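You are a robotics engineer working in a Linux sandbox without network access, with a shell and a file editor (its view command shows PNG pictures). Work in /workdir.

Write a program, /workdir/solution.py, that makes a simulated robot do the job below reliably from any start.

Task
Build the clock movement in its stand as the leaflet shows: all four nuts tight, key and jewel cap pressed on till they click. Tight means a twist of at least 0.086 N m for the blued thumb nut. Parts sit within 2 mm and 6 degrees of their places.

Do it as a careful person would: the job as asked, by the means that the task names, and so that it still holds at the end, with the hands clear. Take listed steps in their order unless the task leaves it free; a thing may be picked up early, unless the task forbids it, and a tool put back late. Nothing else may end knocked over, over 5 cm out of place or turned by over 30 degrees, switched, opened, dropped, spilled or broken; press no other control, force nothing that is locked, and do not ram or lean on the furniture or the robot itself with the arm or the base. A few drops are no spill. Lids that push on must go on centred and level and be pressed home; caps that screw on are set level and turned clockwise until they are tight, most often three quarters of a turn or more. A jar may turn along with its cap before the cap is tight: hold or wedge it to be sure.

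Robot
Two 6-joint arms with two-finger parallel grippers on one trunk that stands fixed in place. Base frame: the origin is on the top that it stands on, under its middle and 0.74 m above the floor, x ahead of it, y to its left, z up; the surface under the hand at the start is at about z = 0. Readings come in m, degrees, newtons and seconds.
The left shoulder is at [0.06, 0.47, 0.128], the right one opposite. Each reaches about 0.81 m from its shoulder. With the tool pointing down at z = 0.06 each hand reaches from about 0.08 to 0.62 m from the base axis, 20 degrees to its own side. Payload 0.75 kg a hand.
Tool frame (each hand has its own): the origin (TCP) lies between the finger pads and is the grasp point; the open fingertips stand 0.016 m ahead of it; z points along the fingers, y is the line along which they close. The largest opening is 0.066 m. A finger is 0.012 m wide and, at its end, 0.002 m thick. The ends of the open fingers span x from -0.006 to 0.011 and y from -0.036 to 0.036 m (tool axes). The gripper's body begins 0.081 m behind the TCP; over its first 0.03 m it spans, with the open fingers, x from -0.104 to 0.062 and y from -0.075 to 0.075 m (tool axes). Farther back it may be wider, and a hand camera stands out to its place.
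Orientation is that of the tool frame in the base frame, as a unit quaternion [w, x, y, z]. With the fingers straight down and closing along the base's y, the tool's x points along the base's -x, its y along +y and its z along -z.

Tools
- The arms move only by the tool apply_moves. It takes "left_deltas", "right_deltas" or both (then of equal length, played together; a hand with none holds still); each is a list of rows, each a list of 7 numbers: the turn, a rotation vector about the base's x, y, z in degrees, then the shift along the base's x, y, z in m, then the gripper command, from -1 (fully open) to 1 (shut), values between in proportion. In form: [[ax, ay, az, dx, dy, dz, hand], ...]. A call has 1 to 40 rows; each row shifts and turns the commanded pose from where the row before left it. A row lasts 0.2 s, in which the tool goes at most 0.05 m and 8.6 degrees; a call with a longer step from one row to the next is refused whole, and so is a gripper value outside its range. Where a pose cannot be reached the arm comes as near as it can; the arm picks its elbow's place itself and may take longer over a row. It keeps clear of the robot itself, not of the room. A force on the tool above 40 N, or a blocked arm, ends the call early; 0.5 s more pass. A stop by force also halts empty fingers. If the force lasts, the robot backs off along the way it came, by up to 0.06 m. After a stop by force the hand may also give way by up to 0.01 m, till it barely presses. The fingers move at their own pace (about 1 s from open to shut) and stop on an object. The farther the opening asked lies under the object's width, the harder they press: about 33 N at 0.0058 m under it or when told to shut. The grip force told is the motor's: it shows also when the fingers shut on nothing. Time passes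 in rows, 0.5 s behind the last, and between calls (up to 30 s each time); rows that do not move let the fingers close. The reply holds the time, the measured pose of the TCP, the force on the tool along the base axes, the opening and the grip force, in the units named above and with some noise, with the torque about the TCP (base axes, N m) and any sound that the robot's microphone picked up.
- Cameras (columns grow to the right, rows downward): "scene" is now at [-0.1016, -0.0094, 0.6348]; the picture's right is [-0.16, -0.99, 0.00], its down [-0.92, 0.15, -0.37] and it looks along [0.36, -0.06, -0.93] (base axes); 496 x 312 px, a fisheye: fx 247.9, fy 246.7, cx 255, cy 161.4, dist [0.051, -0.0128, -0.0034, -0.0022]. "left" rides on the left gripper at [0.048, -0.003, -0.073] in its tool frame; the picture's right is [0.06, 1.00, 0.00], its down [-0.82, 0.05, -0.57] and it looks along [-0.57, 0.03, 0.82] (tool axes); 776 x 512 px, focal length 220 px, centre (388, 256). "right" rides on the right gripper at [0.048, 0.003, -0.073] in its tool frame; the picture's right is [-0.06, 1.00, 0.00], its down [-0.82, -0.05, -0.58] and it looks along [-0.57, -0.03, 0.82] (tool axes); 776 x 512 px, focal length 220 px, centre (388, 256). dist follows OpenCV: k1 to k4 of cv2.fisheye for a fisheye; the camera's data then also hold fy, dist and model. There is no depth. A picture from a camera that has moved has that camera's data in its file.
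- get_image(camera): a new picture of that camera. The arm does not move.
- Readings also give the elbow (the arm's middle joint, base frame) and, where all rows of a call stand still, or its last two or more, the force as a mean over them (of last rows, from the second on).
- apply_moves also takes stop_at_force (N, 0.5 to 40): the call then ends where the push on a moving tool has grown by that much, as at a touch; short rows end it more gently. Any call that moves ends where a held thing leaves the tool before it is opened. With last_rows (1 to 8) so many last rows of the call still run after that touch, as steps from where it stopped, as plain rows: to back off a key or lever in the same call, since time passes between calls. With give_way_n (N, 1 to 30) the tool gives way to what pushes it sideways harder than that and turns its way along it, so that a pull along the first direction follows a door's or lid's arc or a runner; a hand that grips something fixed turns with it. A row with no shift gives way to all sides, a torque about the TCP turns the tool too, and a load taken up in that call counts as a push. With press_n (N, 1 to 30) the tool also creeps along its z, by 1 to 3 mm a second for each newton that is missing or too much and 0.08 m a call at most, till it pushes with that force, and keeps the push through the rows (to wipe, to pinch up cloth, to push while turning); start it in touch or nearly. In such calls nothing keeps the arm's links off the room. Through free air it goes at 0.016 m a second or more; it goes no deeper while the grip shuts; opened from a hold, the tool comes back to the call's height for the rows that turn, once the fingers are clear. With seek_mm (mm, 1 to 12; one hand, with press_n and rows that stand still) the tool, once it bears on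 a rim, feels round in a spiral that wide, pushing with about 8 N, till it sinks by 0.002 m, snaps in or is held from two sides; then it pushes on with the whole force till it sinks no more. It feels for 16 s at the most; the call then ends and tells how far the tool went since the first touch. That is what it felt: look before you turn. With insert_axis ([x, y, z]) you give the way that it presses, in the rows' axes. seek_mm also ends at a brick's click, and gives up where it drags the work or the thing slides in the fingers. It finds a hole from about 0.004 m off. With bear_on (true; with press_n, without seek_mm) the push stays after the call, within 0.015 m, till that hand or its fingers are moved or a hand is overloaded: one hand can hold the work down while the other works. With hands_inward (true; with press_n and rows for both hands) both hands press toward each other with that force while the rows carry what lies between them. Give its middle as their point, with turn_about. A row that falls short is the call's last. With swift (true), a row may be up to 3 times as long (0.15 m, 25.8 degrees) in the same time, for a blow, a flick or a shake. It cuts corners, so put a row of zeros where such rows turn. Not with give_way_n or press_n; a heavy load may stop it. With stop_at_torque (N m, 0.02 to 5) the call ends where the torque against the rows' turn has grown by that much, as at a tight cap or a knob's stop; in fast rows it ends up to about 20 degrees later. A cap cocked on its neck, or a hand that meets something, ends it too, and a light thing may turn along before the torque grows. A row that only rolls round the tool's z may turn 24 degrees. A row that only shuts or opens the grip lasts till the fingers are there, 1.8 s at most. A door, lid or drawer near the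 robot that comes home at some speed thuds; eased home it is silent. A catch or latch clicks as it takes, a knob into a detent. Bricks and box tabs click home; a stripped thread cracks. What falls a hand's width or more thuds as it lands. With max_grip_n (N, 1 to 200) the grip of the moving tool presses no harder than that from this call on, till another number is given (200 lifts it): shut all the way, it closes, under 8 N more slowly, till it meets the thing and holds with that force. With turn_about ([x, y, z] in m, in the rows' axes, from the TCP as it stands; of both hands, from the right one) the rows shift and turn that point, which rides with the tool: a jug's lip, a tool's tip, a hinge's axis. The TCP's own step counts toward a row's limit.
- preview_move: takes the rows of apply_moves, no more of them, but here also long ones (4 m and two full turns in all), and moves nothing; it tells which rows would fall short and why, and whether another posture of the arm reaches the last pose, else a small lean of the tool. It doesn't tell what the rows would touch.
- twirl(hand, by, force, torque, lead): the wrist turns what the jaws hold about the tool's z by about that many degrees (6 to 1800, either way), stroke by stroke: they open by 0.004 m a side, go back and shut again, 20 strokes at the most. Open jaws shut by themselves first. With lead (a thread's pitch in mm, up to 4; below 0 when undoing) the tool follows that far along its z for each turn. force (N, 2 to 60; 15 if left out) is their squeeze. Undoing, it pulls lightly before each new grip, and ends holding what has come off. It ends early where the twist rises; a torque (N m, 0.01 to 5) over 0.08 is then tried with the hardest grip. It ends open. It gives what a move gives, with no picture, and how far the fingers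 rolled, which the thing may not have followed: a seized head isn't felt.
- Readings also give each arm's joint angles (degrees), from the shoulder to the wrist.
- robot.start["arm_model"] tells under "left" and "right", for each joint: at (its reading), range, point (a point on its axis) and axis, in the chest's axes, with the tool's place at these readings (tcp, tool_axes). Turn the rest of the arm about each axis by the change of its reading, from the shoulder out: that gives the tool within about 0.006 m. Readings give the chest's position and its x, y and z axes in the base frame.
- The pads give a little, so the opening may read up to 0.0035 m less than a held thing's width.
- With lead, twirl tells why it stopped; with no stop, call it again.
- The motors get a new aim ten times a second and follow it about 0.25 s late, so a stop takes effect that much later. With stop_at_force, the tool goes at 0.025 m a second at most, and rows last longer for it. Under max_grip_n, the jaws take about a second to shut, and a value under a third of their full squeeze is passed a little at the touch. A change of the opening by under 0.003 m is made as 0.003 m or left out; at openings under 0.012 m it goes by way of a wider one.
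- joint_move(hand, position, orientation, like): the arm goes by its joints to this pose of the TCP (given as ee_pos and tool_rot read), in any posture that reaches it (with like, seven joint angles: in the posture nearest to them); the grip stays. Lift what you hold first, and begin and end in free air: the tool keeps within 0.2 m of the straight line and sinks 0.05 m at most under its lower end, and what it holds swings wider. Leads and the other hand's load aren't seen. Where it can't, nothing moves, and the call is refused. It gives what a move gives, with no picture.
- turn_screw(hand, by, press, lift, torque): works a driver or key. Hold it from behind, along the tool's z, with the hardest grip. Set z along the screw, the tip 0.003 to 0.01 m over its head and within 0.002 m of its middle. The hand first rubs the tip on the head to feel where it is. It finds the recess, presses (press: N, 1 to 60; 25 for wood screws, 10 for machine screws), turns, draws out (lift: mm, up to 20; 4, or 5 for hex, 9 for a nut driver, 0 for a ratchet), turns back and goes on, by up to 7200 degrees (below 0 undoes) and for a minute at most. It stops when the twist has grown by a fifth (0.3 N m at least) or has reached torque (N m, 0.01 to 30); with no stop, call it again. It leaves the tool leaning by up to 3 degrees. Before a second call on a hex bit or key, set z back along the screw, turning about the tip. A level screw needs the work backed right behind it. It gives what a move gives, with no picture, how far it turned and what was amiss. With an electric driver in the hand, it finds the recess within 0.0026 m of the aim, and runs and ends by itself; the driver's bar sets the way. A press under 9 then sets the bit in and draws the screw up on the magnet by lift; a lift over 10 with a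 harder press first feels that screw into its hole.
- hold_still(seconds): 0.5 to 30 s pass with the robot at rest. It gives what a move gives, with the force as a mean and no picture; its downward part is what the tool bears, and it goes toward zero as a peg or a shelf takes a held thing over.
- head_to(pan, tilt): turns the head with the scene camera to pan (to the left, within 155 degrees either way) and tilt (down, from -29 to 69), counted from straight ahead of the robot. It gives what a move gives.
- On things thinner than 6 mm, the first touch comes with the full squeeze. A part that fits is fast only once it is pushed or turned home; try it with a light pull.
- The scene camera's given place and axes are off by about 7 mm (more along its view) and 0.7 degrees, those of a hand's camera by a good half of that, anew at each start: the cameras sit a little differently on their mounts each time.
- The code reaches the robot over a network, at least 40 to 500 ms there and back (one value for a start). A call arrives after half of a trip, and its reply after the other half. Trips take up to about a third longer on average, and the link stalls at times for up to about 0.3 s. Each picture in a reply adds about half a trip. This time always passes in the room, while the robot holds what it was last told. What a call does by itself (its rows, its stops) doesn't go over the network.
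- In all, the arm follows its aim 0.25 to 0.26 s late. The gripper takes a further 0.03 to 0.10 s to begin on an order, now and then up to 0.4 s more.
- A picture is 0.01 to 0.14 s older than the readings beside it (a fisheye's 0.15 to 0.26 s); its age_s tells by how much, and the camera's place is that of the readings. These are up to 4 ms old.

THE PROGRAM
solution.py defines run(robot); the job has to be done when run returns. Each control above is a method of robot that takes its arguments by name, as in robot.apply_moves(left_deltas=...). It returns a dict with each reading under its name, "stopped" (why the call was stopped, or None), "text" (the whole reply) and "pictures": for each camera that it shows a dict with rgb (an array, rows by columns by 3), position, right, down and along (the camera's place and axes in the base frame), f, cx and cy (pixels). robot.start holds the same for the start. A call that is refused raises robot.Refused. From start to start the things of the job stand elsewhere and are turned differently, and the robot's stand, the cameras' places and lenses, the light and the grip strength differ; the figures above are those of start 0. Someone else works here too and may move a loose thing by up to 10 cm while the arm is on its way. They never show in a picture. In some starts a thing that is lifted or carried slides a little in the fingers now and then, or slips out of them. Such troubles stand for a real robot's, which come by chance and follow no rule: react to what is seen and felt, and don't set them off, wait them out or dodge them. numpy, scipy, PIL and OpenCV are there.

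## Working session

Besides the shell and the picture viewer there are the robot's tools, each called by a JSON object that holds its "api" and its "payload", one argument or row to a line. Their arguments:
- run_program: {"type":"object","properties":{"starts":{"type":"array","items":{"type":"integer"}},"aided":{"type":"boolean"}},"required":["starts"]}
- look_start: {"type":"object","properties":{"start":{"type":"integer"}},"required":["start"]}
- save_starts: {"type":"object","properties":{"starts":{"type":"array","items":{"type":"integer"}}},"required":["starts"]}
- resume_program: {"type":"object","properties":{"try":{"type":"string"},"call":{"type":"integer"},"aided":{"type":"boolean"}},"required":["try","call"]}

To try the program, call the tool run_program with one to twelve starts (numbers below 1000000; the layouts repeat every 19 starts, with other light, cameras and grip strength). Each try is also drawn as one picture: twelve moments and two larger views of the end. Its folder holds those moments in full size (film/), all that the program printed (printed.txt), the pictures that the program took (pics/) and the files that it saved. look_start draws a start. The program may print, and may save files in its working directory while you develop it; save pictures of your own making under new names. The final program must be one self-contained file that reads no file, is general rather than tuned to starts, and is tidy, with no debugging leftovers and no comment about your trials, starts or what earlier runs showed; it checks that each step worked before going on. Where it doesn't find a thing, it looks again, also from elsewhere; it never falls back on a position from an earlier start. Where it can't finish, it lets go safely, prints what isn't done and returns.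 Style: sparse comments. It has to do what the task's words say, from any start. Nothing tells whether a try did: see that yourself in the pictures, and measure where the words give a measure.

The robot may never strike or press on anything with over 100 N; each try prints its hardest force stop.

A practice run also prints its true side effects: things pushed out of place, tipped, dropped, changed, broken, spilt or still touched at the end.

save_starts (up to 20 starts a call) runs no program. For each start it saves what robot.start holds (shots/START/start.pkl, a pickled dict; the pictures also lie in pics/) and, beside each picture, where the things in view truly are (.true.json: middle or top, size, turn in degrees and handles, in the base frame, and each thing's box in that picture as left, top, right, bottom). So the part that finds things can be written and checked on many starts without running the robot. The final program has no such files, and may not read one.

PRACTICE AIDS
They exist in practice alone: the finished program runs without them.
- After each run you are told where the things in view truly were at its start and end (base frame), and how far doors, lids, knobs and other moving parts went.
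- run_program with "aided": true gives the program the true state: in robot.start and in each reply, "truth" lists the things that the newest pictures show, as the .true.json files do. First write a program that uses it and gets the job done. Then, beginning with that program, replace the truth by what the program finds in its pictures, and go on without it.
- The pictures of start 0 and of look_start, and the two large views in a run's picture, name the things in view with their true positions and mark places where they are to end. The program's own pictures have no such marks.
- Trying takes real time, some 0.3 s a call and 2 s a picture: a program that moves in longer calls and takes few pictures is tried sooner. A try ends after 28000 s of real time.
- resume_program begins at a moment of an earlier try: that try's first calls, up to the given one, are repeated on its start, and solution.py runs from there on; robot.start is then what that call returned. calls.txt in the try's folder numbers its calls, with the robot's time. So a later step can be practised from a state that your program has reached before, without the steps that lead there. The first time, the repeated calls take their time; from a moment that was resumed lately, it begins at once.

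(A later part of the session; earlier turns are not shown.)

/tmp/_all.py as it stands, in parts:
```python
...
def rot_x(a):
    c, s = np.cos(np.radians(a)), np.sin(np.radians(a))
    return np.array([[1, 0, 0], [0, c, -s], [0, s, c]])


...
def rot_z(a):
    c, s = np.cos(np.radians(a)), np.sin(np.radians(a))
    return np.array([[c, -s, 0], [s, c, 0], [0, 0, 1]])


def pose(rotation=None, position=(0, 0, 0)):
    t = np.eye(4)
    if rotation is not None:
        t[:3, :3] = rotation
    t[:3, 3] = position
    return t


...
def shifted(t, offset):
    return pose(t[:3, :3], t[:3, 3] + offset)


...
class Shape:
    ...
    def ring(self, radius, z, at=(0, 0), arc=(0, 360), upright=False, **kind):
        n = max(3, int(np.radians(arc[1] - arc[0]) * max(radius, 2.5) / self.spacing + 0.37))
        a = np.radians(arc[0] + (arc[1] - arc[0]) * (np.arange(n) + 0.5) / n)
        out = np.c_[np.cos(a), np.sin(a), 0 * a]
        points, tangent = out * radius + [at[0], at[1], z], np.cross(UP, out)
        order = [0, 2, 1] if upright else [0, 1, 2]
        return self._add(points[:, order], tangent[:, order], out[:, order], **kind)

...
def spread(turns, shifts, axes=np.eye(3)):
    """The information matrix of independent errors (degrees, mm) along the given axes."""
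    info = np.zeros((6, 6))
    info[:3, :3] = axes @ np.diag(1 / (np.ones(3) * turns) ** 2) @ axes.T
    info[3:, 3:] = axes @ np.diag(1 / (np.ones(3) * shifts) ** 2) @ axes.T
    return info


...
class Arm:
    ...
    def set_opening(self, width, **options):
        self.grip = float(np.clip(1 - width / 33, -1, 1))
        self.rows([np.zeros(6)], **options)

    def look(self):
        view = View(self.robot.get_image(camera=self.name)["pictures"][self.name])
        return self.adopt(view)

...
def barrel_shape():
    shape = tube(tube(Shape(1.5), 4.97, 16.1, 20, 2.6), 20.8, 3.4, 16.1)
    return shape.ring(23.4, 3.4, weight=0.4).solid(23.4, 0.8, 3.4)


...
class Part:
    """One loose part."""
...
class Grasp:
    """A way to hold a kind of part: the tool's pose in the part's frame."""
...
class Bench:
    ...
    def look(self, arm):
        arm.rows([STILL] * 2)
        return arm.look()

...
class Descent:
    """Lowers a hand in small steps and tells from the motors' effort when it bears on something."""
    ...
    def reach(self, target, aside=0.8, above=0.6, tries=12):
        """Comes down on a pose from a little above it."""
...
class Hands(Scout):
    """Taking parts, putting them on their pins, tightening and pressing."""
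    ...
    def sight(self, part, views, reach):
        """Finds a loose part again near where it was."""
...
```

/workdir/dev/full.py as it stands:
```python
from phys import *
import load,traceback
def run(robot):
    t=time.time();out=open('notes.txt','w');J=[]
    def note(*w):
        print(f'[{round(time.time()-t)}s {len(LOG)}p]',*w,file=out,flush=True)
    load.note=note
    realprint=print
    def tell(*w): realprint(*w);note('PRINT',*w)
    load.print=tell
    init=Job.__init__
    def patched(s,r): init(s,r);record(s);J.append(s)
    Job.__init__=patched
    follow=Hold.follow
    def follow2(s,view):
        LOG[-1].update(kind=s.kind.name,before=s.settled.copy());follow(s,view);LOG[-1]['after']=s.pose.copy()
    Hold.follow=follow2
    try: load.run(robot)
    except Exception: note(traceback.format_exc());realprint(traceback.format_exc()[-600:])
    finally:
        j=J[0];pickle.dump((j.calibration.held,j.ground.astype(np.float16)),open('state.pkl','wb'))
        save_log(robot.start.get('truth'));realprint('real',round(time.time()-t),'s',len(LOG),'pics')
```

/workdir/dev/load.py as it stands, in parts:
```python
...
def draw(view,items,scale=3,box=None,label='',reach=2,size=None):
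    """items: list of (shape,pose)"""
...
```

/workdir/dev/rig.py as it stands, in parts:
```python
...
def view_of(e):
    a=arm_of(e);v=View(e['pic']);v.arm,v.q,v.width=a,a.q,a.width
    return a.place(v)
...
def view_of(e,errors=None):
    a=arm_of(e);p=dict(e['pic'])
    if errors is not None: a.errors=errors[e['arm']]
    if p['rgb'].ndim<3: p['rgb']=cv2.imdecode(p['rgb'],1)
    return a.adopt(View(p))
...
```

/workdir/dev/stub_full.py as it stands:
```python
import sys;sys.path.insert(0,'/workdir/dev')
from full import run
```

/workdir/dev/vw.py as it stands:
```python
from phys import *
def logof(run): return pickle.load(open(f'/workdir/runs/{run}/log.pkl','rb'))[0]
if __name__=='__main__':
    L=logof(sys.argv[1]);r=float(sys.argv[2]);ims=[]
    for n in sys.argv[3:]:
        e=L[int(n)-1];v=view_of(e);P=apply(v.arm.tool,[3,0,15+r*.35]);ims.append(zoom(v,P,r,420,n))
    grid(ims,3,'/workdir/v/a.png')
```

{"api": "resume_program", "payload": {
  "try": "029_start8",
  "call": 463
}}

```text
start 8: the program ran to its end; ended at 708 s after 11 calls; force stops 0; side effects: mv anchor is still touched; picture: runs/030_start8/film.png
truly, at the start (base frame, m): spring barrel middle [0.497, 0.202, 0.01], turned -102.0 degrees; large clock wheel middle [0.15, -0.029, 0.019], turned 172.0 degrees; medium clock wheel middle [0.268, 0.061, 0.027], turned -139.0 degrees; small clock wheel middle [0.177, 0.059, 0.019], turned 24.0 degrees; escape wheel middle [0.45, 0.015, 0.019], turned -115.0 degrees; pallet anchor middle [0.156, 0.107, 0.019], turned 103.0 degrees; brass pillar middle [0.507, -0.324, 0.019], turned -15.0 degrees; brass pillar middle [0.404, -0.453, 0.019], turned -155.0 degrees; straight bridge middle [0.452, -0.075, 0.02],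 turned -96.0 degrees; cross bridge middle [0.441, -0.171, 0.021], turned -96.0 degrees; ratchet wheel middle [0.178, 0.261, 0.004], turned 138.0 degrees; balance wheel middle [0.155, -0.123, 0.005], turned 38.0 degrees; blued thumb nut middle [0.389, -0.298, 0.006], turned -31.0 degrees; blued thumb nut middle [0.264, -0.3, 0.014], turned 140.0 degrees; blued thumb nut middle [0.432, -0.349, 0.006], turned -128.0 degrees; winding key middle [0.422, 0.128, 0.013], turned 162.0 degrees
truly, at the end (base frame, m): spring barrel middle [0.29, -0.05, 0.034], turned -86.0 degrees; large clock wheel middle [0.29, -0.079, 0.043], turned 158.0 degrees; medium clock wheel middle [0.29, -0.103, 0.043], turned -121.0 degrees; small clock wheel middle [0.29, -0.125, 0.043], turned 7.0 degrees; escape wheel middle [0.29, -0.144, 0.043], turned -81.0 degrees; pallet anchor middle [0.156, 0.107, 0.019], turned 103.0 degrees; brass pillar middle [0.404, -0.453, 0.019], turned -155.0 degrees; straight bridge middle [0.452, -0.075, 0.02], turned -96.0 degrees; cross bridge middle [0.441, -0.171, 0.021], turned -96.0 degrees; ratchet wheel middle [0.178, 0.261, 0.004], turned 138.0 degrees; balance wheel middle [0.155, -0.123, 0.005], turned 38.0 degrees; blued thumb nut middle [0.389, -0.298, 0.006], turned -31.0 degrees; blued thumb nut middle [0.264, -0.3, 0.014], turned 140.0 degrees; blued thumb nut middle [0.432, -0.349, 0.006], turned -128.0 degrees; winding key middle [0.422, 0.127, 0.012], turned 163.0 degrees; wheel board middle [0.325, 0.122, 0.009], turned -90.0 degrees
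[0.1572, 0.1124, 0.0609] [78.6, 49.0, 0.0, 45.3, 5.7, 78.4, -38.3] [0.112, -0.21, 0.28]
[0, 0, -0.016] {'stopped': None, 'text': 'every row is in reach', 'every row is in reach': ''}
[-0.02, 0, -0.016] {'stopped': None, 'text': 'every row is in reach', 'every row is in reach': ''}
[-0.05, 0, 0] {'stopped': None, 'text': 'every row is in reach', 'every row is in reach': ''}
[0, 0.06, 0] {'stopped': None, 'text': 'right hand would fall short: row 1 (row 1: the arm is stretched; short by 0.033 m and 0.0 degrees; no clear posture reaches the last pose from here; it does with the tool turned by [27.0, 13.0, 0.0] degrees about the base axes)', 'right hand would fall short': 'row 1 (row 1: the arm is stretched; short by 0.033 m and 0.0 degrees; no clear posture reaches the last pose from here; it does with the tool turned by [27.0, 13.0, 0.0] degrees about the base axes)'}
[0.1573, 0.1127, 0.06] [78.6, 49.1, 0.0, 45.1, 5.8, 78.5, -38.2] None []
[0.1576, 0.114, 0.0594] [78.6, 49.2, 0.0, 45.1, 5.8, 78.1, -38.2] None []
[0.1574, 0.1133, 0.055] [78.6, 49.2, 0.0, 45.9, 5.8, 77.3, -38.2] None []
[0.1572, 0.1145, 0.0532] [78.7, 49.3, 0.0, 46.2, 5.8, 76.7, -38.4] None []
[0.157, 0.114, 0.0494] [78.7, 49.4, 0.0, 46.8, 5.8, 76.2, -38.5] None []
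[0.157, 0.1145, 0.0484] [78.7, 49.4, 0.0, 46.9, 5.8, 75.9, -38.5] None []
```

```bash
cd /workdir; cat > solution.py <<'E'
import sys;sys.path.insert(0,'/workdir/dev')
from vw import *
def run(robot):
    e=logof('029_start8')[90];b=Hands(robot);a=b.arms[0];a.errors=e['state']['right']['errors'];v=a.look()
    t=[t for t in e['truth'] if 'anchor' in t['name']][0];p=Part(ANCHOR,pose(rot_z(t['yaw']),(155,111,1.5)));b.sight(p,[v],14)
    target=p.pose@Grasp(ANCHOR.grips[0],15,10).tool
    step=Descent.step
    def logged(s,miss,down,*k,**w):
        step(s,miss,down,*k,**w);print(round(down,1),gap(target,a.tool).round(1),a.q,a.force)
    Descent.step=logged
    a.set_opening(21.7);d=Descent(a);d.reach(shifted(target,UP*4.4),1.5,3);print();d.reach(target)
E
```

```text
(no output)
```

{"api": "resume_program", "payload": {
  "try": "029_start8",
  "call": 463
}}

```text
start 8: the program ran to its end; ended at 706 s after 5 calls; force stops 0; side effects: mv anchor is still touched; picture: runs/031_start8/film.png
truly, at the start (base frame, m): spring barrel middle [0.497, 0.202, 0.01], turned -102.0 degrees; large clock wheel middle [0.15, -0.029, 0.019], turned 172.0 degrees; medium clock wheel middle [0.268, 0.061, 0.027], turned -139.0 degrees; small clock wheel middle [0.177, 0.059, 0.019], turned 24.0 degrees; escape wheel middle [0.45, 0.015, 0.019], turned -115.0 degrees; pallet anchor middle [0.156, 0.107, 0.019], turned 103.0 degrees; brass pillar middle [0.507, -0.324, 0.019], turned -15.0 degrees; brass pillar middle [0.404, -0.453, 0.019], turned -155.0 degrees; straight bridge middle [0.452, -0.075, 0.02], turned -96.0 degrees; cross bridge middle [0.441, -0.171, 0.021], turned -96.0 degrees; ratchet wheel middle [0.178, 0.261, 0.004], turned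 138.0 degrees; balance wheel middle [0.155, -0.123, 0.005], turned 38.0 degrees; blued thumb nut middle [0.389, -0.298, 0.006], turned -31.0 degrees; blued thumb nut middle [0.264, -0.3, 0.014], turned 140.0 degrees; blued thumb nut middle [0.432, -0.349, 0.006], turned -128.0 degrees; winding key middle [0.422, 0.128, 0.013], turned 162.0 degrees
truly, at the end (base frame, m): spring barrel middle [0.29, -0.05, 0.034], turned -86.0 degrees; large clock wheel middle [0.29, -0.079, 0.043], turned 158.0 degrees; medium clock wheel middle [0.29, -0.103, 0.043], turned -121.0 degrees; small clock wheel middle [0.29, -0.125, 0.043], turned 7.0 degrees; escape wheel middle [0.29, -0.144, 0.043], turned -81.0 degrees; pallet anchor middle [0.156, 0.107, 0.019], turned 103.0 degrees; straight bridge middle [0.452, -0.075, 0.02], turned -96.0 degrees; cross bridge middle [0.441, -0.171, 0.021], turned -96.0 degrees; ratchet wheel middle [0.178, 0.261, 0.004], turned 138.0 degrees; balance wheel middle [0.155, -0.123, 0.005], turned 38.0 degrees; blued thumb nut middle [0.264, -0.3, 0.014], turned 140.0 degrees; winding key middle [0.422, 0.127, 0.012], turned 163.0 degrees; jewel cap middle [0.114, -0.071, 0.004], turned 154.0 degrees; wheel board middle [0.325, 0.122, 0.009], turned -90.0 degrees; empty steel case middle [0.264, 0.338, 0.02], turned -60.0 degrees; gold bezel middle [0.32, 0.338, 0.018], turned -60.0 degrees
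   sight 0.81 [-0.1 -0.   0.4  2.1  0.3 -0.8]
6 [-0.   0.   0.3 -1.  -0.3 -7.1] [ 78.7  48.7  46.6   5.8  76.9 -38.5] [2.  6.6 3.3]

4.7 [-0.1 -0.1  0.2 -0.1  0.1 -3. ] [ 78.8  48.7  47.4   5.8  76.1 -38.6] [0.9 5.7 4.1]
2.2 [ 0.4 -0.2  0.1  0.7  0.1  1.2] [ 78.8  49.1  47.3   5.8  76.2 -38.6] [ -3.8 -17.6  -0.3]
```

```bash
cd /workdir; cp dev/stub_full.py solution.py; cat > /tmp/u1.py <<'E'
import sys;sys.path.insert(0,'/workdir/dev')
from vw import *
L=logof('029_start13');V=[view_of(L[n-1]) for n in (68,69,70,74,75)]
def shape(hub=5,disc=19.3,rim=23.4):
    s=barrel_shape().ring(2.6,0,sign=-1,weight=2,face=-UP).ring(hub,0,face=-UP).ring(disc,0.8,face=-UP).ring(rim,0.8,weight=.4)
    return s
P=pose(rot_x(180),(139,-99,20.5));P=fit(shape(),V,P,spread(3,3)).pose;print(P[:3,3])
for name,vals in (('hub',(4.4,4.7,5,5.3)),('disc',(18,18.5,19,19.5,20,20.5)),('rim',(22,22.5,23,23.5,24))):
    print(name,[(x,round(np.mean([fit(shape(**{name:x}),[v],P,spread(1,2)).score for v in V]),3)) for x in vals])
print([round(fit(BARREL.shape,[v],P,spread(1,2)).score,2) for v in V])
ims=[draw(v,[(shape(),fit(shape(),[v],P,spread(1,2)).pose)],size=310) for v in V[:4]]
L=logof('029_start1')
for n in (201,202): e=L[n-1];ims.append(cv2.resize(draw(view_of(e),[(PLATE,e['plate'])],scale=.8,box=(0,0,776,400),label=str(n)),(620,310)))
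cv2.imwrite('/workdir/v/a.png',np.vstack([np.hstack(ims[:4]),np.hstack(ims[4:])]))
E
python /tmp/u1.py; grep -n "winding key at" runs/029_start1/notes.txt | cut -c1-150
```

```text
[139.57 -99.62  21.37]
hub [(4.4, np.float64(0.598)), (4.7, np.float64(0.622)), (5, np.float64(0.631)), (5.3, np.float64(0.617))]
disc [(18, np.float64(0.428)), (18.5, np.float64(0.463)), (19, np.float64(0.582)), (19.5, np.float64(0.651)), (20, np.float64(0.624)), (20.5, np.float64(0.545))]
rim [(22, np.float64(0.531)), (22.5, np.float64(0.564)), (23, np.float64(0.621)), (23.5, np.float64(0.63)), (24, np.float64(0.588))]
[np.float64(0.68), np.float64(0.63), np.float64(0.56), np.float64(0.6), np.float64(0.57)]
479:[1387s 197p] winding key at [480. 123.   5.] tilt 90 left 90 -62 cost 7.5 direct
491:[1430s 210p] winding key at [151.  39.   6.] tilt 91 right 90 -62 cost 8.0 directTraceback (most recent call last):
  File "/tmp/u1.py", line 14, in <module>
    cv2.imwrite('/workdir/v/a.png',np.vstack([np.hstack(ims[:4]),np.hstack(ims[4:])]))
                                              ~~~~~~~~~^^^^^^^^^
    return _nx.concatenate(arrs, 1, dtype=dtype, casting=casting)
           ~~~~~~~~~~~~~~~^^^^^^^^^^^^^^^^^^^^^^^^^^^^^^^^^^^^^^^
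ValueError: all the input array dimensions except for the concatenation axis must match exactly, but along dimension 0, the array at index 0 has size 310 and the array at index 3 has size 307
```

View /workdir/v/a.png

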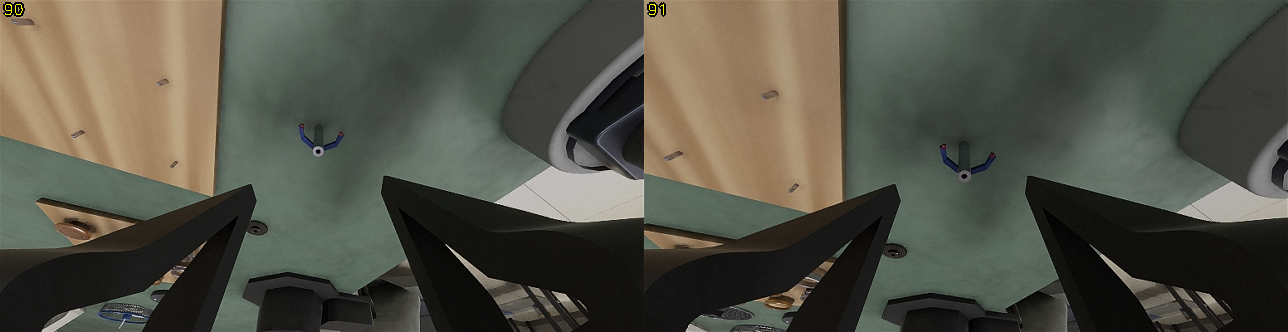

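```bash
cd /workdir; ls; wc -l src/*.py; cat src/j_hand.py
```

```text
dev
pics
runs
shots
show.py
solution.py
src
start0
v
   104 src/a_geom.py
   287 src/b_vision.py
   190 src/c_arm.py
   164 src/d_shapes.py
   129 src/e_calib.py
   180 src/f_plan.py
   173 src/g_map.py
   125 src/g_recog.py
   176 src/h_bench.py
    80 src/i_scout.py
   379 src/j_hand.py
   253 src/k_job.py
  2240 total
NUT_PITCH = 0.7
PINCH = TIP - [0, 0, 2.5]
PALLETS = np.array([-12.0, 0.0, 29.8])
PECKS = [(0, 0), (0, 0), (0.9, 0), (-0.9, 0), (0, 0.9), (0, -0.9), (1.6, 0), (-1.6, 0)]


def note(*words):
    print(*words)


class Hold:
    """A part in the fingers and its pose in the tool's frame."""

    def __init__(self, plan, part):
        self.plan, self.arm, self.part, self.kind = plan, plan.arm, part, part.kind
        held = inverse(self.arm.tool) @ part.pose
        # Shutting fingers square the part and bring it to their middle.
        axes = swing(held[:3, :3] @ plan.grasp.tool[:3, 1], (0, 1, 0)) @ held[:3, :3]
        self.pose = self.settled = pose(axes, apply(held, plan.grasp.point) * [1, 0, 1] - axes @ plan.grasp.point)
        self.score = 1.0

    @property
    def where(self):
        return self.arm.tool @ self.pose

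    def check(self):
        if self.arm.width < self.plan.grasp.width - 4.5:
            self.part.pose = self.where
            raise Mishap(f"the {self.kind.name} is not in the fingers")

    def slides(self):
        """The likeliest slides for each shift across the line of sight, along which the camera tells little."""
        across, down = np.cross((0, 1, 0), unit(PINCH - self.arm.lens[:3, 3])), self.arm.tool[2, :3] * [-1, 0, -1]
        way = across + 2.5 * down * (down @ across)
        return np.array([way * shift / (way @ across) + (0, y, 0) for shift in np.arange(-12, 13) * 0.4 for y in (-0.6, 0, 0.6)])

    def follow(self, view):
        """Measures the part's pose in the fingers anew; it may have swivelled, spun or slid."""
        self.check()
        near, shape, slides = view.altered(self.arm.lens, view.blocked), self.kind.shape, self.slides()

        def refined(where, turns, shifts):
            carry = lever(PINCH - where[:3, 3])
            return fit(shape, [near], where, carry.T @ spread(turns, shifts) @ carry, reaches=(3, 2.5, 2, 1.5, 1.5))

        turned = [pose(rot_y(lean), PINCH - rot_y(lean) @ PINCH) @ self.settled for lean in range(-42, 43, 3)]
        if self.kind in (ANCHOR, KEY):
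            turned += [self.settled @ pose(rot_z(spin)) for spin in range(-90, 91, 8)]
        scores = np.array([scan(shape, [near], where, slides) for where in turned])
        in_place = scores[:, np.linalg.norm(slides, axis=1) < 0.9].max(1)
        tries = [(0, refined(self.settled, (0.7, 1, 1.5), 0.35))]
        tries += [(0.045, refined(turned[k], (1, 5, 4), 0.35)) for k in np.argsort(-in_place)[:3]]
        for k in {*np.argsort(-scores.max(1))[:4], 14}:
            slide = slides[scores[k].argmax()]
            tries.append((0.06 + 0.01 * norm(slide), refined(shifted(turned[k], slide), (2, 3, 3), 0.5)))
        usual = tries[0][1].seen + 1e-3
        doubt, found = max(tries, key=lambda pair: (pair[1].score - 0.3) * min(pair[1].seen / usual, 1.1) - pair[0])
        note('   follow', round(doubt, 3), round(found.score, 2), gap(found.pose, self.pose)[:3].round(1), (apply(found.pose @ inverse(self.pose), PINCH) - PINCH).round(1), np.round([f.score for _, f in tries], 2))
        self.pose, self.score = found.pose, found.score
        if doubt:
            self.settled = found.pose

    def tool_for(self, where):
        """The tool's pose that puts the part there; a round part may be spun."""
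        planned = where @ pose(rot_z(self.plan.spin))
        if self.kind.period:
            return planned @ inverse(self.pose)
        axes = (planned @ self.plan.grasp.tool @ self.pose)[:3, :3]
        return pose(swing(axes[:, 2], where[:3, 2]) @ axes, where[:3, 3]) @ inverse(self.pose)


class Descent:
    """Lowers a hand in small steps and tells from the motors' effort when it bears on something."""

    def __init__(self, arm):
        self.arm, self.free = arm, []

    @property
    def load(self):
        return self.arm.force[2] - np.median(self.free[-4:]) if self.free else 0.0

    def step(self, miss, down, gain=0.55, clear=False):
        step, before = np.r_[miss[:5] * gain, -down], self.arm.read[2, 3]
        n = int(max(abs(down) / 2, norm(step[3:]) / 8, norm(step[:3]) / 4)) + 1
        self.arm.rows([step / n] * n + [STILL])
        if clear and before - self.arm.read[2, 3] > 0.7:
            self.free.append(self.arm.force[2])

    def reach(self, target, aside=0.8, above=0.6, tries=12):
        """Comes down on a pose from a little above it."""
        for _ in range(tries):
            miss = gap(target, self.arm.tool)
            height, centred = -miss[5], norm(miss[3:5]) < aside and norm(miss[:3]) < 1.2
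            if centred and height < above or self.load > 8:
                break
            down = 0 if height < above or height < 4 and norm(miss[3:5]) > 2 else min(0.6 * height + 0.4, 6)
            self.step(miss, down, clear=height > 3)
        return gap(target, self.arm.tool)

    def ease(self):
        if self.load > 3:
            self.step(STILL, -min(self.load, 10))


class Hands(Scout):
    """Taking parts, putting them on their pins, tightening and pressing."""

    hold = arm = None

    def seat_pose(self, seat, plate=None):
        return (self.plate if plate is None else plate) @ pose(None, seat[:3])

    def sight(self, part, views, reach):
        """Finds a loose part again near where it was."""
        shape, offsets = part.kind.shape, lattice(reach, 0.8)
        start = shifted(part.pose, offsets[scan(shape, views, part.pose, offsets).argmax()])
        prior = spread((0.3, 0.3, 4), (10, 10, 1)) if part.tilt < 3 else spread(3, (10, 10, 2))
        found = fit(shape, views, start, prior)
        note('   sight', round(found.score, 2), gap(found.pose, part.pose).round(1))
        if found.score < 0.42:
            raise Mishap(f"the {part.kind.name} is not where it was")
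        part.pose = found.pose

    def take_hold(self, part, plan, seat=None):
        """Closes the fingers on a loose part, or on one that is on this seat's pin."""
        arm, grasp = plan.arm, plan.grasp
        part.pose = part.squared()
        clear = max(part.cloud()[:, 2].max(), PLATE_TOP + seat[3] if seat else 0) - apply(part.pose, grasp.point)[2]
        self.park(self.other(arm))
        arm.grip, views = -1.0, []
        if not self.travel(arm, shifted(part.pose @ grasp.tool, UP * (clear + 40))):
            raise Mishap(f"the {part.kind.name} was not reached")
        for reach in (14, 2):
            views.append(self.look(arm))
            if seat:
                part.pose = self.locate_plate(views[-1]) @ inverse(self.plate) @ plan.source
            else:
                self.sight(part, views, reach)
            if reach > 2:
                arm.line(shifted(part.pose @ grasp.tool, UP * (clear + 10)), speed=8)
        target = part.pose @ grasp.tool
        arm.set_opening(plan.opening)
        descent = Descent(arm)
        descent.reach(shifted(target, UP * (clear + 2)), 1.5, 3)
        miss = descent.reach(target)
        for _ in range(2):
            if miss[5] > (1 if part.kind is ANCHOR else 2.7):
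                arm.lift(8)
                miss = descent.reach(target, tries=20)
        note('   reach', miss.round(1), round(descent.load, 1))
        descent.ease()
        if norm(miss[3:5]) > 3 or miss[5] < -3:
            raise Mishap(f"the fingers did not get down beside the {part.kind.name}")
        arm.set_opening(0)
        self.hold = Hold(plan, part)
        self.hold.check()
        return self.hold

    def pick(self, part, plan):
        hold = self.take_hold(part, plan)
        self.parts.remove(part)
        hold.arm.lift(50)
        hold.follow(self.look(hold.arm))
        return hold

    def set_down(self, hold, where):
        arm = hold.arm
        self.hover(hold, hold.tool_for(shifted(where, UP * 45)))
        hold.follow(self.look(arm))
        descent = Descent(arm)
        for height in (20, 4):
            descent.reach(hold.tool_for(shifted(where, UP * height)), 1.5, 1.5)
        self.lower(hold, shifted(where, UP * -4), descent, 3)
        self.let_go(hold)
        if hold.part.tilt < 8:
            self.parts.append(hold.part)
        else:
            self.search([hold.kind], hold.part.middle)

    def locate_plate(self, view):
        plate = self.learn_from(view)
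        if plate is None:
            raise Mishap("the plate was not seen")
        return plate

    def aim(self, hold):
        """Measures the held part and, if it shows, the plate in one picture."""
        view = self.look(hold.arm)
        hold.follow(view)
        return self.learn_from(view.without(apply(hold.where, hold.kind.cloud)))

    def hover(self, hold, tool):
        if not self.travel(hold.arm, tool, 175):
            hold.check()
            raise Mishap("the way was not free")

    def thread(self, hold, seat):
        """Pecks at the pin's top until the part has gone over it; returns the seat as it is seen from here."""
        arm, rise, plate = hold.arm, seat[3] - seat[2], None
        over = hold.tool_for(shifted(self.seat_pose(seat), UP * (rise + 22)))
        self.calibration.commit(0.7)
        hidden = hold.plan.grasp.pitch < -30
        if hidden:
            self.hover(hold, shifted(over, UP * 15 - 85 * unit(over[:3, 2] * [1, 1, 0])))
            plate = self.aim(hold)
            arm.go(shifted(over, UP * 15), over, speed=12)
        else:
            self.hover(hold, over)
        for offset in PECKS:
            descent = Descent(arm)
            for height in (8, 3):
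                seen = self.aim(hold)
                plate = plate if seen is None or hidden else seen
                if plate is None:
                    raise Mishap("the plate was not seen")
                goal = shifted(self.seat_pose(seat, plate), rot_z(heading(arm.tool[:3, 0])) @ [*offset, 0])
                miss = descent.reach(hold.tool_for(goal @ pose(None, UP * (rise + height))), 1.0, 1.5)
            if norm(miss[3:5]) > 5 or hold.score < 0.25:
                raise Mishap(f"the {hold.kind.name} cannot be aimed at its pin")
            for play in np.linspace(0.8, 1.6, 24):
                hold.check()
                depth = rise - (inverse(goal) @ hold.where)[2, 3]
                miss = gap(hold.tool_for(goal @ pose(None, UP * (rise - depth))), arm.tool)
                note('   peck', round(depth, 1), miss.round(1), round(descent.load, 1))
                if depth > hold.kind.entry:
                    return goal, descent
                if descent.load > 7:
                    break
                descent.step(miss, 1.6 * (norm(miss[3:5]) < play or depth > 0.5), 0.5, depth < -2)
            arm.lift(depth + 12, 15)
        raise Mishap(f"the {hold.kind.name} did not go on its pin")

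    def lower(self, hold, goal, descent, stride=7):
        """Lowers the part till it bears; returns how far it still stands above its seat."""
        heights = [np.inf, (inverse(goal) @ hold.where)[2, 3]]
        for _ in range(20):
            note('   lower', (inverse(goal) @ hold.where)[:3, 3].round(1), round(descent.load, 1), hold.arm.force)
            if descent.load > (7 if heights[-2] - heights[-1] < 0.8 else 15) or heights[-1] < 0.3:
                break
            descent.step(STILL, np.clip(heights[-1], 2, stride))
            heights.append((inverse(goal) @ hold.where)[2, 3])
        descent.ease()
        return heights[-1]

    def put_on(self, hold, seat):
        for _ in range(3):
            height = self.lower(hold, *self.thread(hold, seat))
            hold.check()
            if height < 6.5:
                return self.let_go(hold)
            hold.arm.lift(seat[3] - seat[2] - height + 15, 10)
        raise Mishap(f"the {hold.kind.name} does not go down its pin")

    def let_go(self, hold):
        arm = hold.arm
        hold.part.pose, self.hold = hold.where, None
        arm.set_opening(hold.plan.release)
        back = shifted(arm.tool, UP * 10 - 18 * arm.tool[:3, 2])
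        arm.go(shifted(arm.tool, UP * 10), back, arm.raised(back, back[2, 3] + 22), speed=7, within=15)
        arm.set_opening(66)

    def inspect(self, arm, kind, seat, highest=None):
        """The part on its pin as (height above its seat, turn) from where the hand is, or None if it is not seen there."""
        view, others = self.look(arm), assembly(step for step in self.done if step != (kind, seat))
        goal, fits = self.seat_pose(seat, self.locate_plate(view)), []
        for height in np.arange(0, highest or seat[3] - seat[2], 2.0):
            shape = kind.shape.joined(others, -np.array(seat[:3]) - UP * height)
            spins = range(0, kind.period, 6) if kind in (ANCHOR, KEY) else [0]
            starts = [goal @ pose(rot_z(spin), UP * height) for spin in spins]
            for start in sorted(starts, key=lambda where: -scan(shape, [view], where, np.zeros((1, 3)))[0])[:2]:
                fits.append(fit(shape, [view], start, spread((1, 1, 6), (0.3, 0.3, 1.5)), reaches=(2.5, 2, 1.5, 1.5)))
        found = max(fits, key=lambda f: f.score * min(1, f.seen / 0.2))
        miss = gap(inverse(goal) @ found.pose, np.eye(4))
        note('   inspect', round(found.score, 2), round(found.seen, 2), miss.round(1), np.round(sorted(f.score for f in fits)[::-1][:12:2], 2))
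        return (miss[5], wrap(miss[2], kind.period) if kind.period else 0.0) if found.score > 0.36 else None

    def approach(self, seat, point, headings):
        """Brings the best placed hand upright over a point of a seat; returns the arm, its axes and the seat as it sees it."""
        tools = [self.seat_pose(seat) @ pose(hand_axes(yaw), point) for yaw in headings]
        options = [(strain(arm, tool), arm, tool) for arm in self.arms for tool in tools]
        _, arm, tool = min((option for option in options if option[0] is not None), key=lambda option: option[0], default=[None] * 3)
        if arm is None:
            raise Unfinished("the movement is out of reach")
        self.park(self.other(arm))
        arm.grip, self.arm = -1.0, arm
        self.travel(arm, arm.raised(tool, tool[2, 3] + 35))
        self.calibration.commit(0.7)
        return arm, tool[:3, :3], self.seat_pose(seat, self.locate_plate(self.look(arm)))

    def square_anchor(self):
        """Shuts the fingers gently on the pallets until the anchor lies in the line of the wheels; returns its turn."""
        seat, aside, askew = ANCHOR.seats[0], 0.0, 0.0
        for attempt in range(5):
            arm, axes, goal = self.approach(seat, PALLETS + UP * 20, (0, 180))
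            _, askew = self.inspect(arm, ANCHOR, seat, 1) or (0, askew)
            if abs(askew) < 2.5 + 0.4 * attempt or attempt == 4:
                return askew
            aside -= 0.7 * np.radians(askew) * PALLETS[0] * (attempt > 0)
            tool = pose(axes, apply(goal, PALLETS + (0, np.clip(aside, -2, 2), 0)) - axes @ TIP)
            arm.set_opening(44)
            descent = Descent(arm)
            descent.reach(shifted(tool, UP * 14), 1.5, 3)
            miss = descent.reach(tool, 0.4, tries=20)
            arm.set_opening(29.5)
            note('   square', round(askew, 1), round(aside, 2), miss.round(1), gap(tool, arm.tool).round(1), arm.width)
            arm.set_opening(44)
            arm.lift(40)

    def tighten(self, seat, height):
        """Runs a nut down stroke by stroke; True once the twist has risen."""
        arm, axes, goal = self.approach(seat, UP * (height + 21), range(0, 360, 10))
        arm.set_opening(30)
        descent = Descent(arm)
        descent.reach(pose(axes, apply(goal, UP * (height + 37))), 1.5, 3)
        arm.true_axis(np.array([140, 0, -140]) * arm.side)
        upright = pose(swing(arm.tool[:3, 2], -goal[:3, 2]) @ arm.tool[:3, :3], apply(goal, UP * (height + 23)))
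        descent.reach(upright)
        done = False
        for _ in range(16):
            point = apply(goal, UP * (max(height, 0) + 21))
            turned = self.stroke(arm, point, 70 if height > 1.6 else 20)
            height -= turned / 360 * NUT_PITCH
            done = turned < 280 and self.tight(arm, point)
            if done:
                break
        arm.centre(point, 1.5, 3)
        arm.lift(45)
        arm.set_opening(66)
        return done

    def stroke(self, arm, point, step):
        """Turns a nut clockwise until the wrist's range ends or the nut holds back, and rolls back open."""
        arm.centre(point)
        arm.set_opening(0)
        turned, width = 0, arm.width
        while turned < 280:
            before = arm.tool[:3, 3]
            free = arm.roll(step, stop_at_torque=0.12)
            walked = norm((arm.tool[:3, 3] - before)[:2])
            if not free or arm.torque[2] > 0.13 or arm.width < width - 1.2 or walked > 1.6 + step / 70:
                break
            turned += step
        note('   stroke', turned, (arm.tool[:3, 3] - point).round(1), arm.width, arm.torque[2], arm.stopped)
        arm.set_opening(30)
        arm.centre(point, 1.5, 3)
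        arm.roll(-140 - arm.side * arm.q[5])
        return turned

    def tight(self, arm, point):
        """Turns on slowly with the hardest grip and tells whether the nut resists."""
        arm.centre(point, 0.5)
        arm.set_opening(0)
        twists, width = [0.0], arm.width
        for _ in range(14):
            arm.rows([np.r_[arm.axis * 3, 0, 0, 0]] + [STILL] * 3)
            twists.append(arm.torque[2])
            if np.mean(twists[-2:]) > 0.18 or arm.width < width - 1.4:
                break
        note('   twists', np.array(twists), arm.width, width)
        arm.set_opening(30)
        return max(np.convolve(twists, [0.5, 0.5])) > 0.13

    def press(self, kind, seat, height):
        """Presses a part with the shut fingertips until it clicks."""
        crown = UP * (height + kind.crown)
        arm, axes, goal = self.approach(seat, crown + UP * TIP[2], (90, 270) if kind.period else kind.headings)
        arm.set_opening(0)
        tool = pose(axes, apply(goal, crown) - axes @ TIP)
        descent = Descent(arm)
        descent.reach(shifted(tool, UP * 14), 1.5, 3)
        descent.reach(shifted(tool, UP * 1), 0.6)
        for _ in range(16):
            descent.step(gap(tool, arm.tool), 4, 0.3)
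            heard = self.clicked
            note('   press', gap(arm.tool, tool).round(1), round(descent.load, 1), arm.force, heard, arm.stopped)
            if heard or arm.stopped or arm.force[2] > 32:
                break
        arm.lift(45)
        arm.set_opening(66)
```

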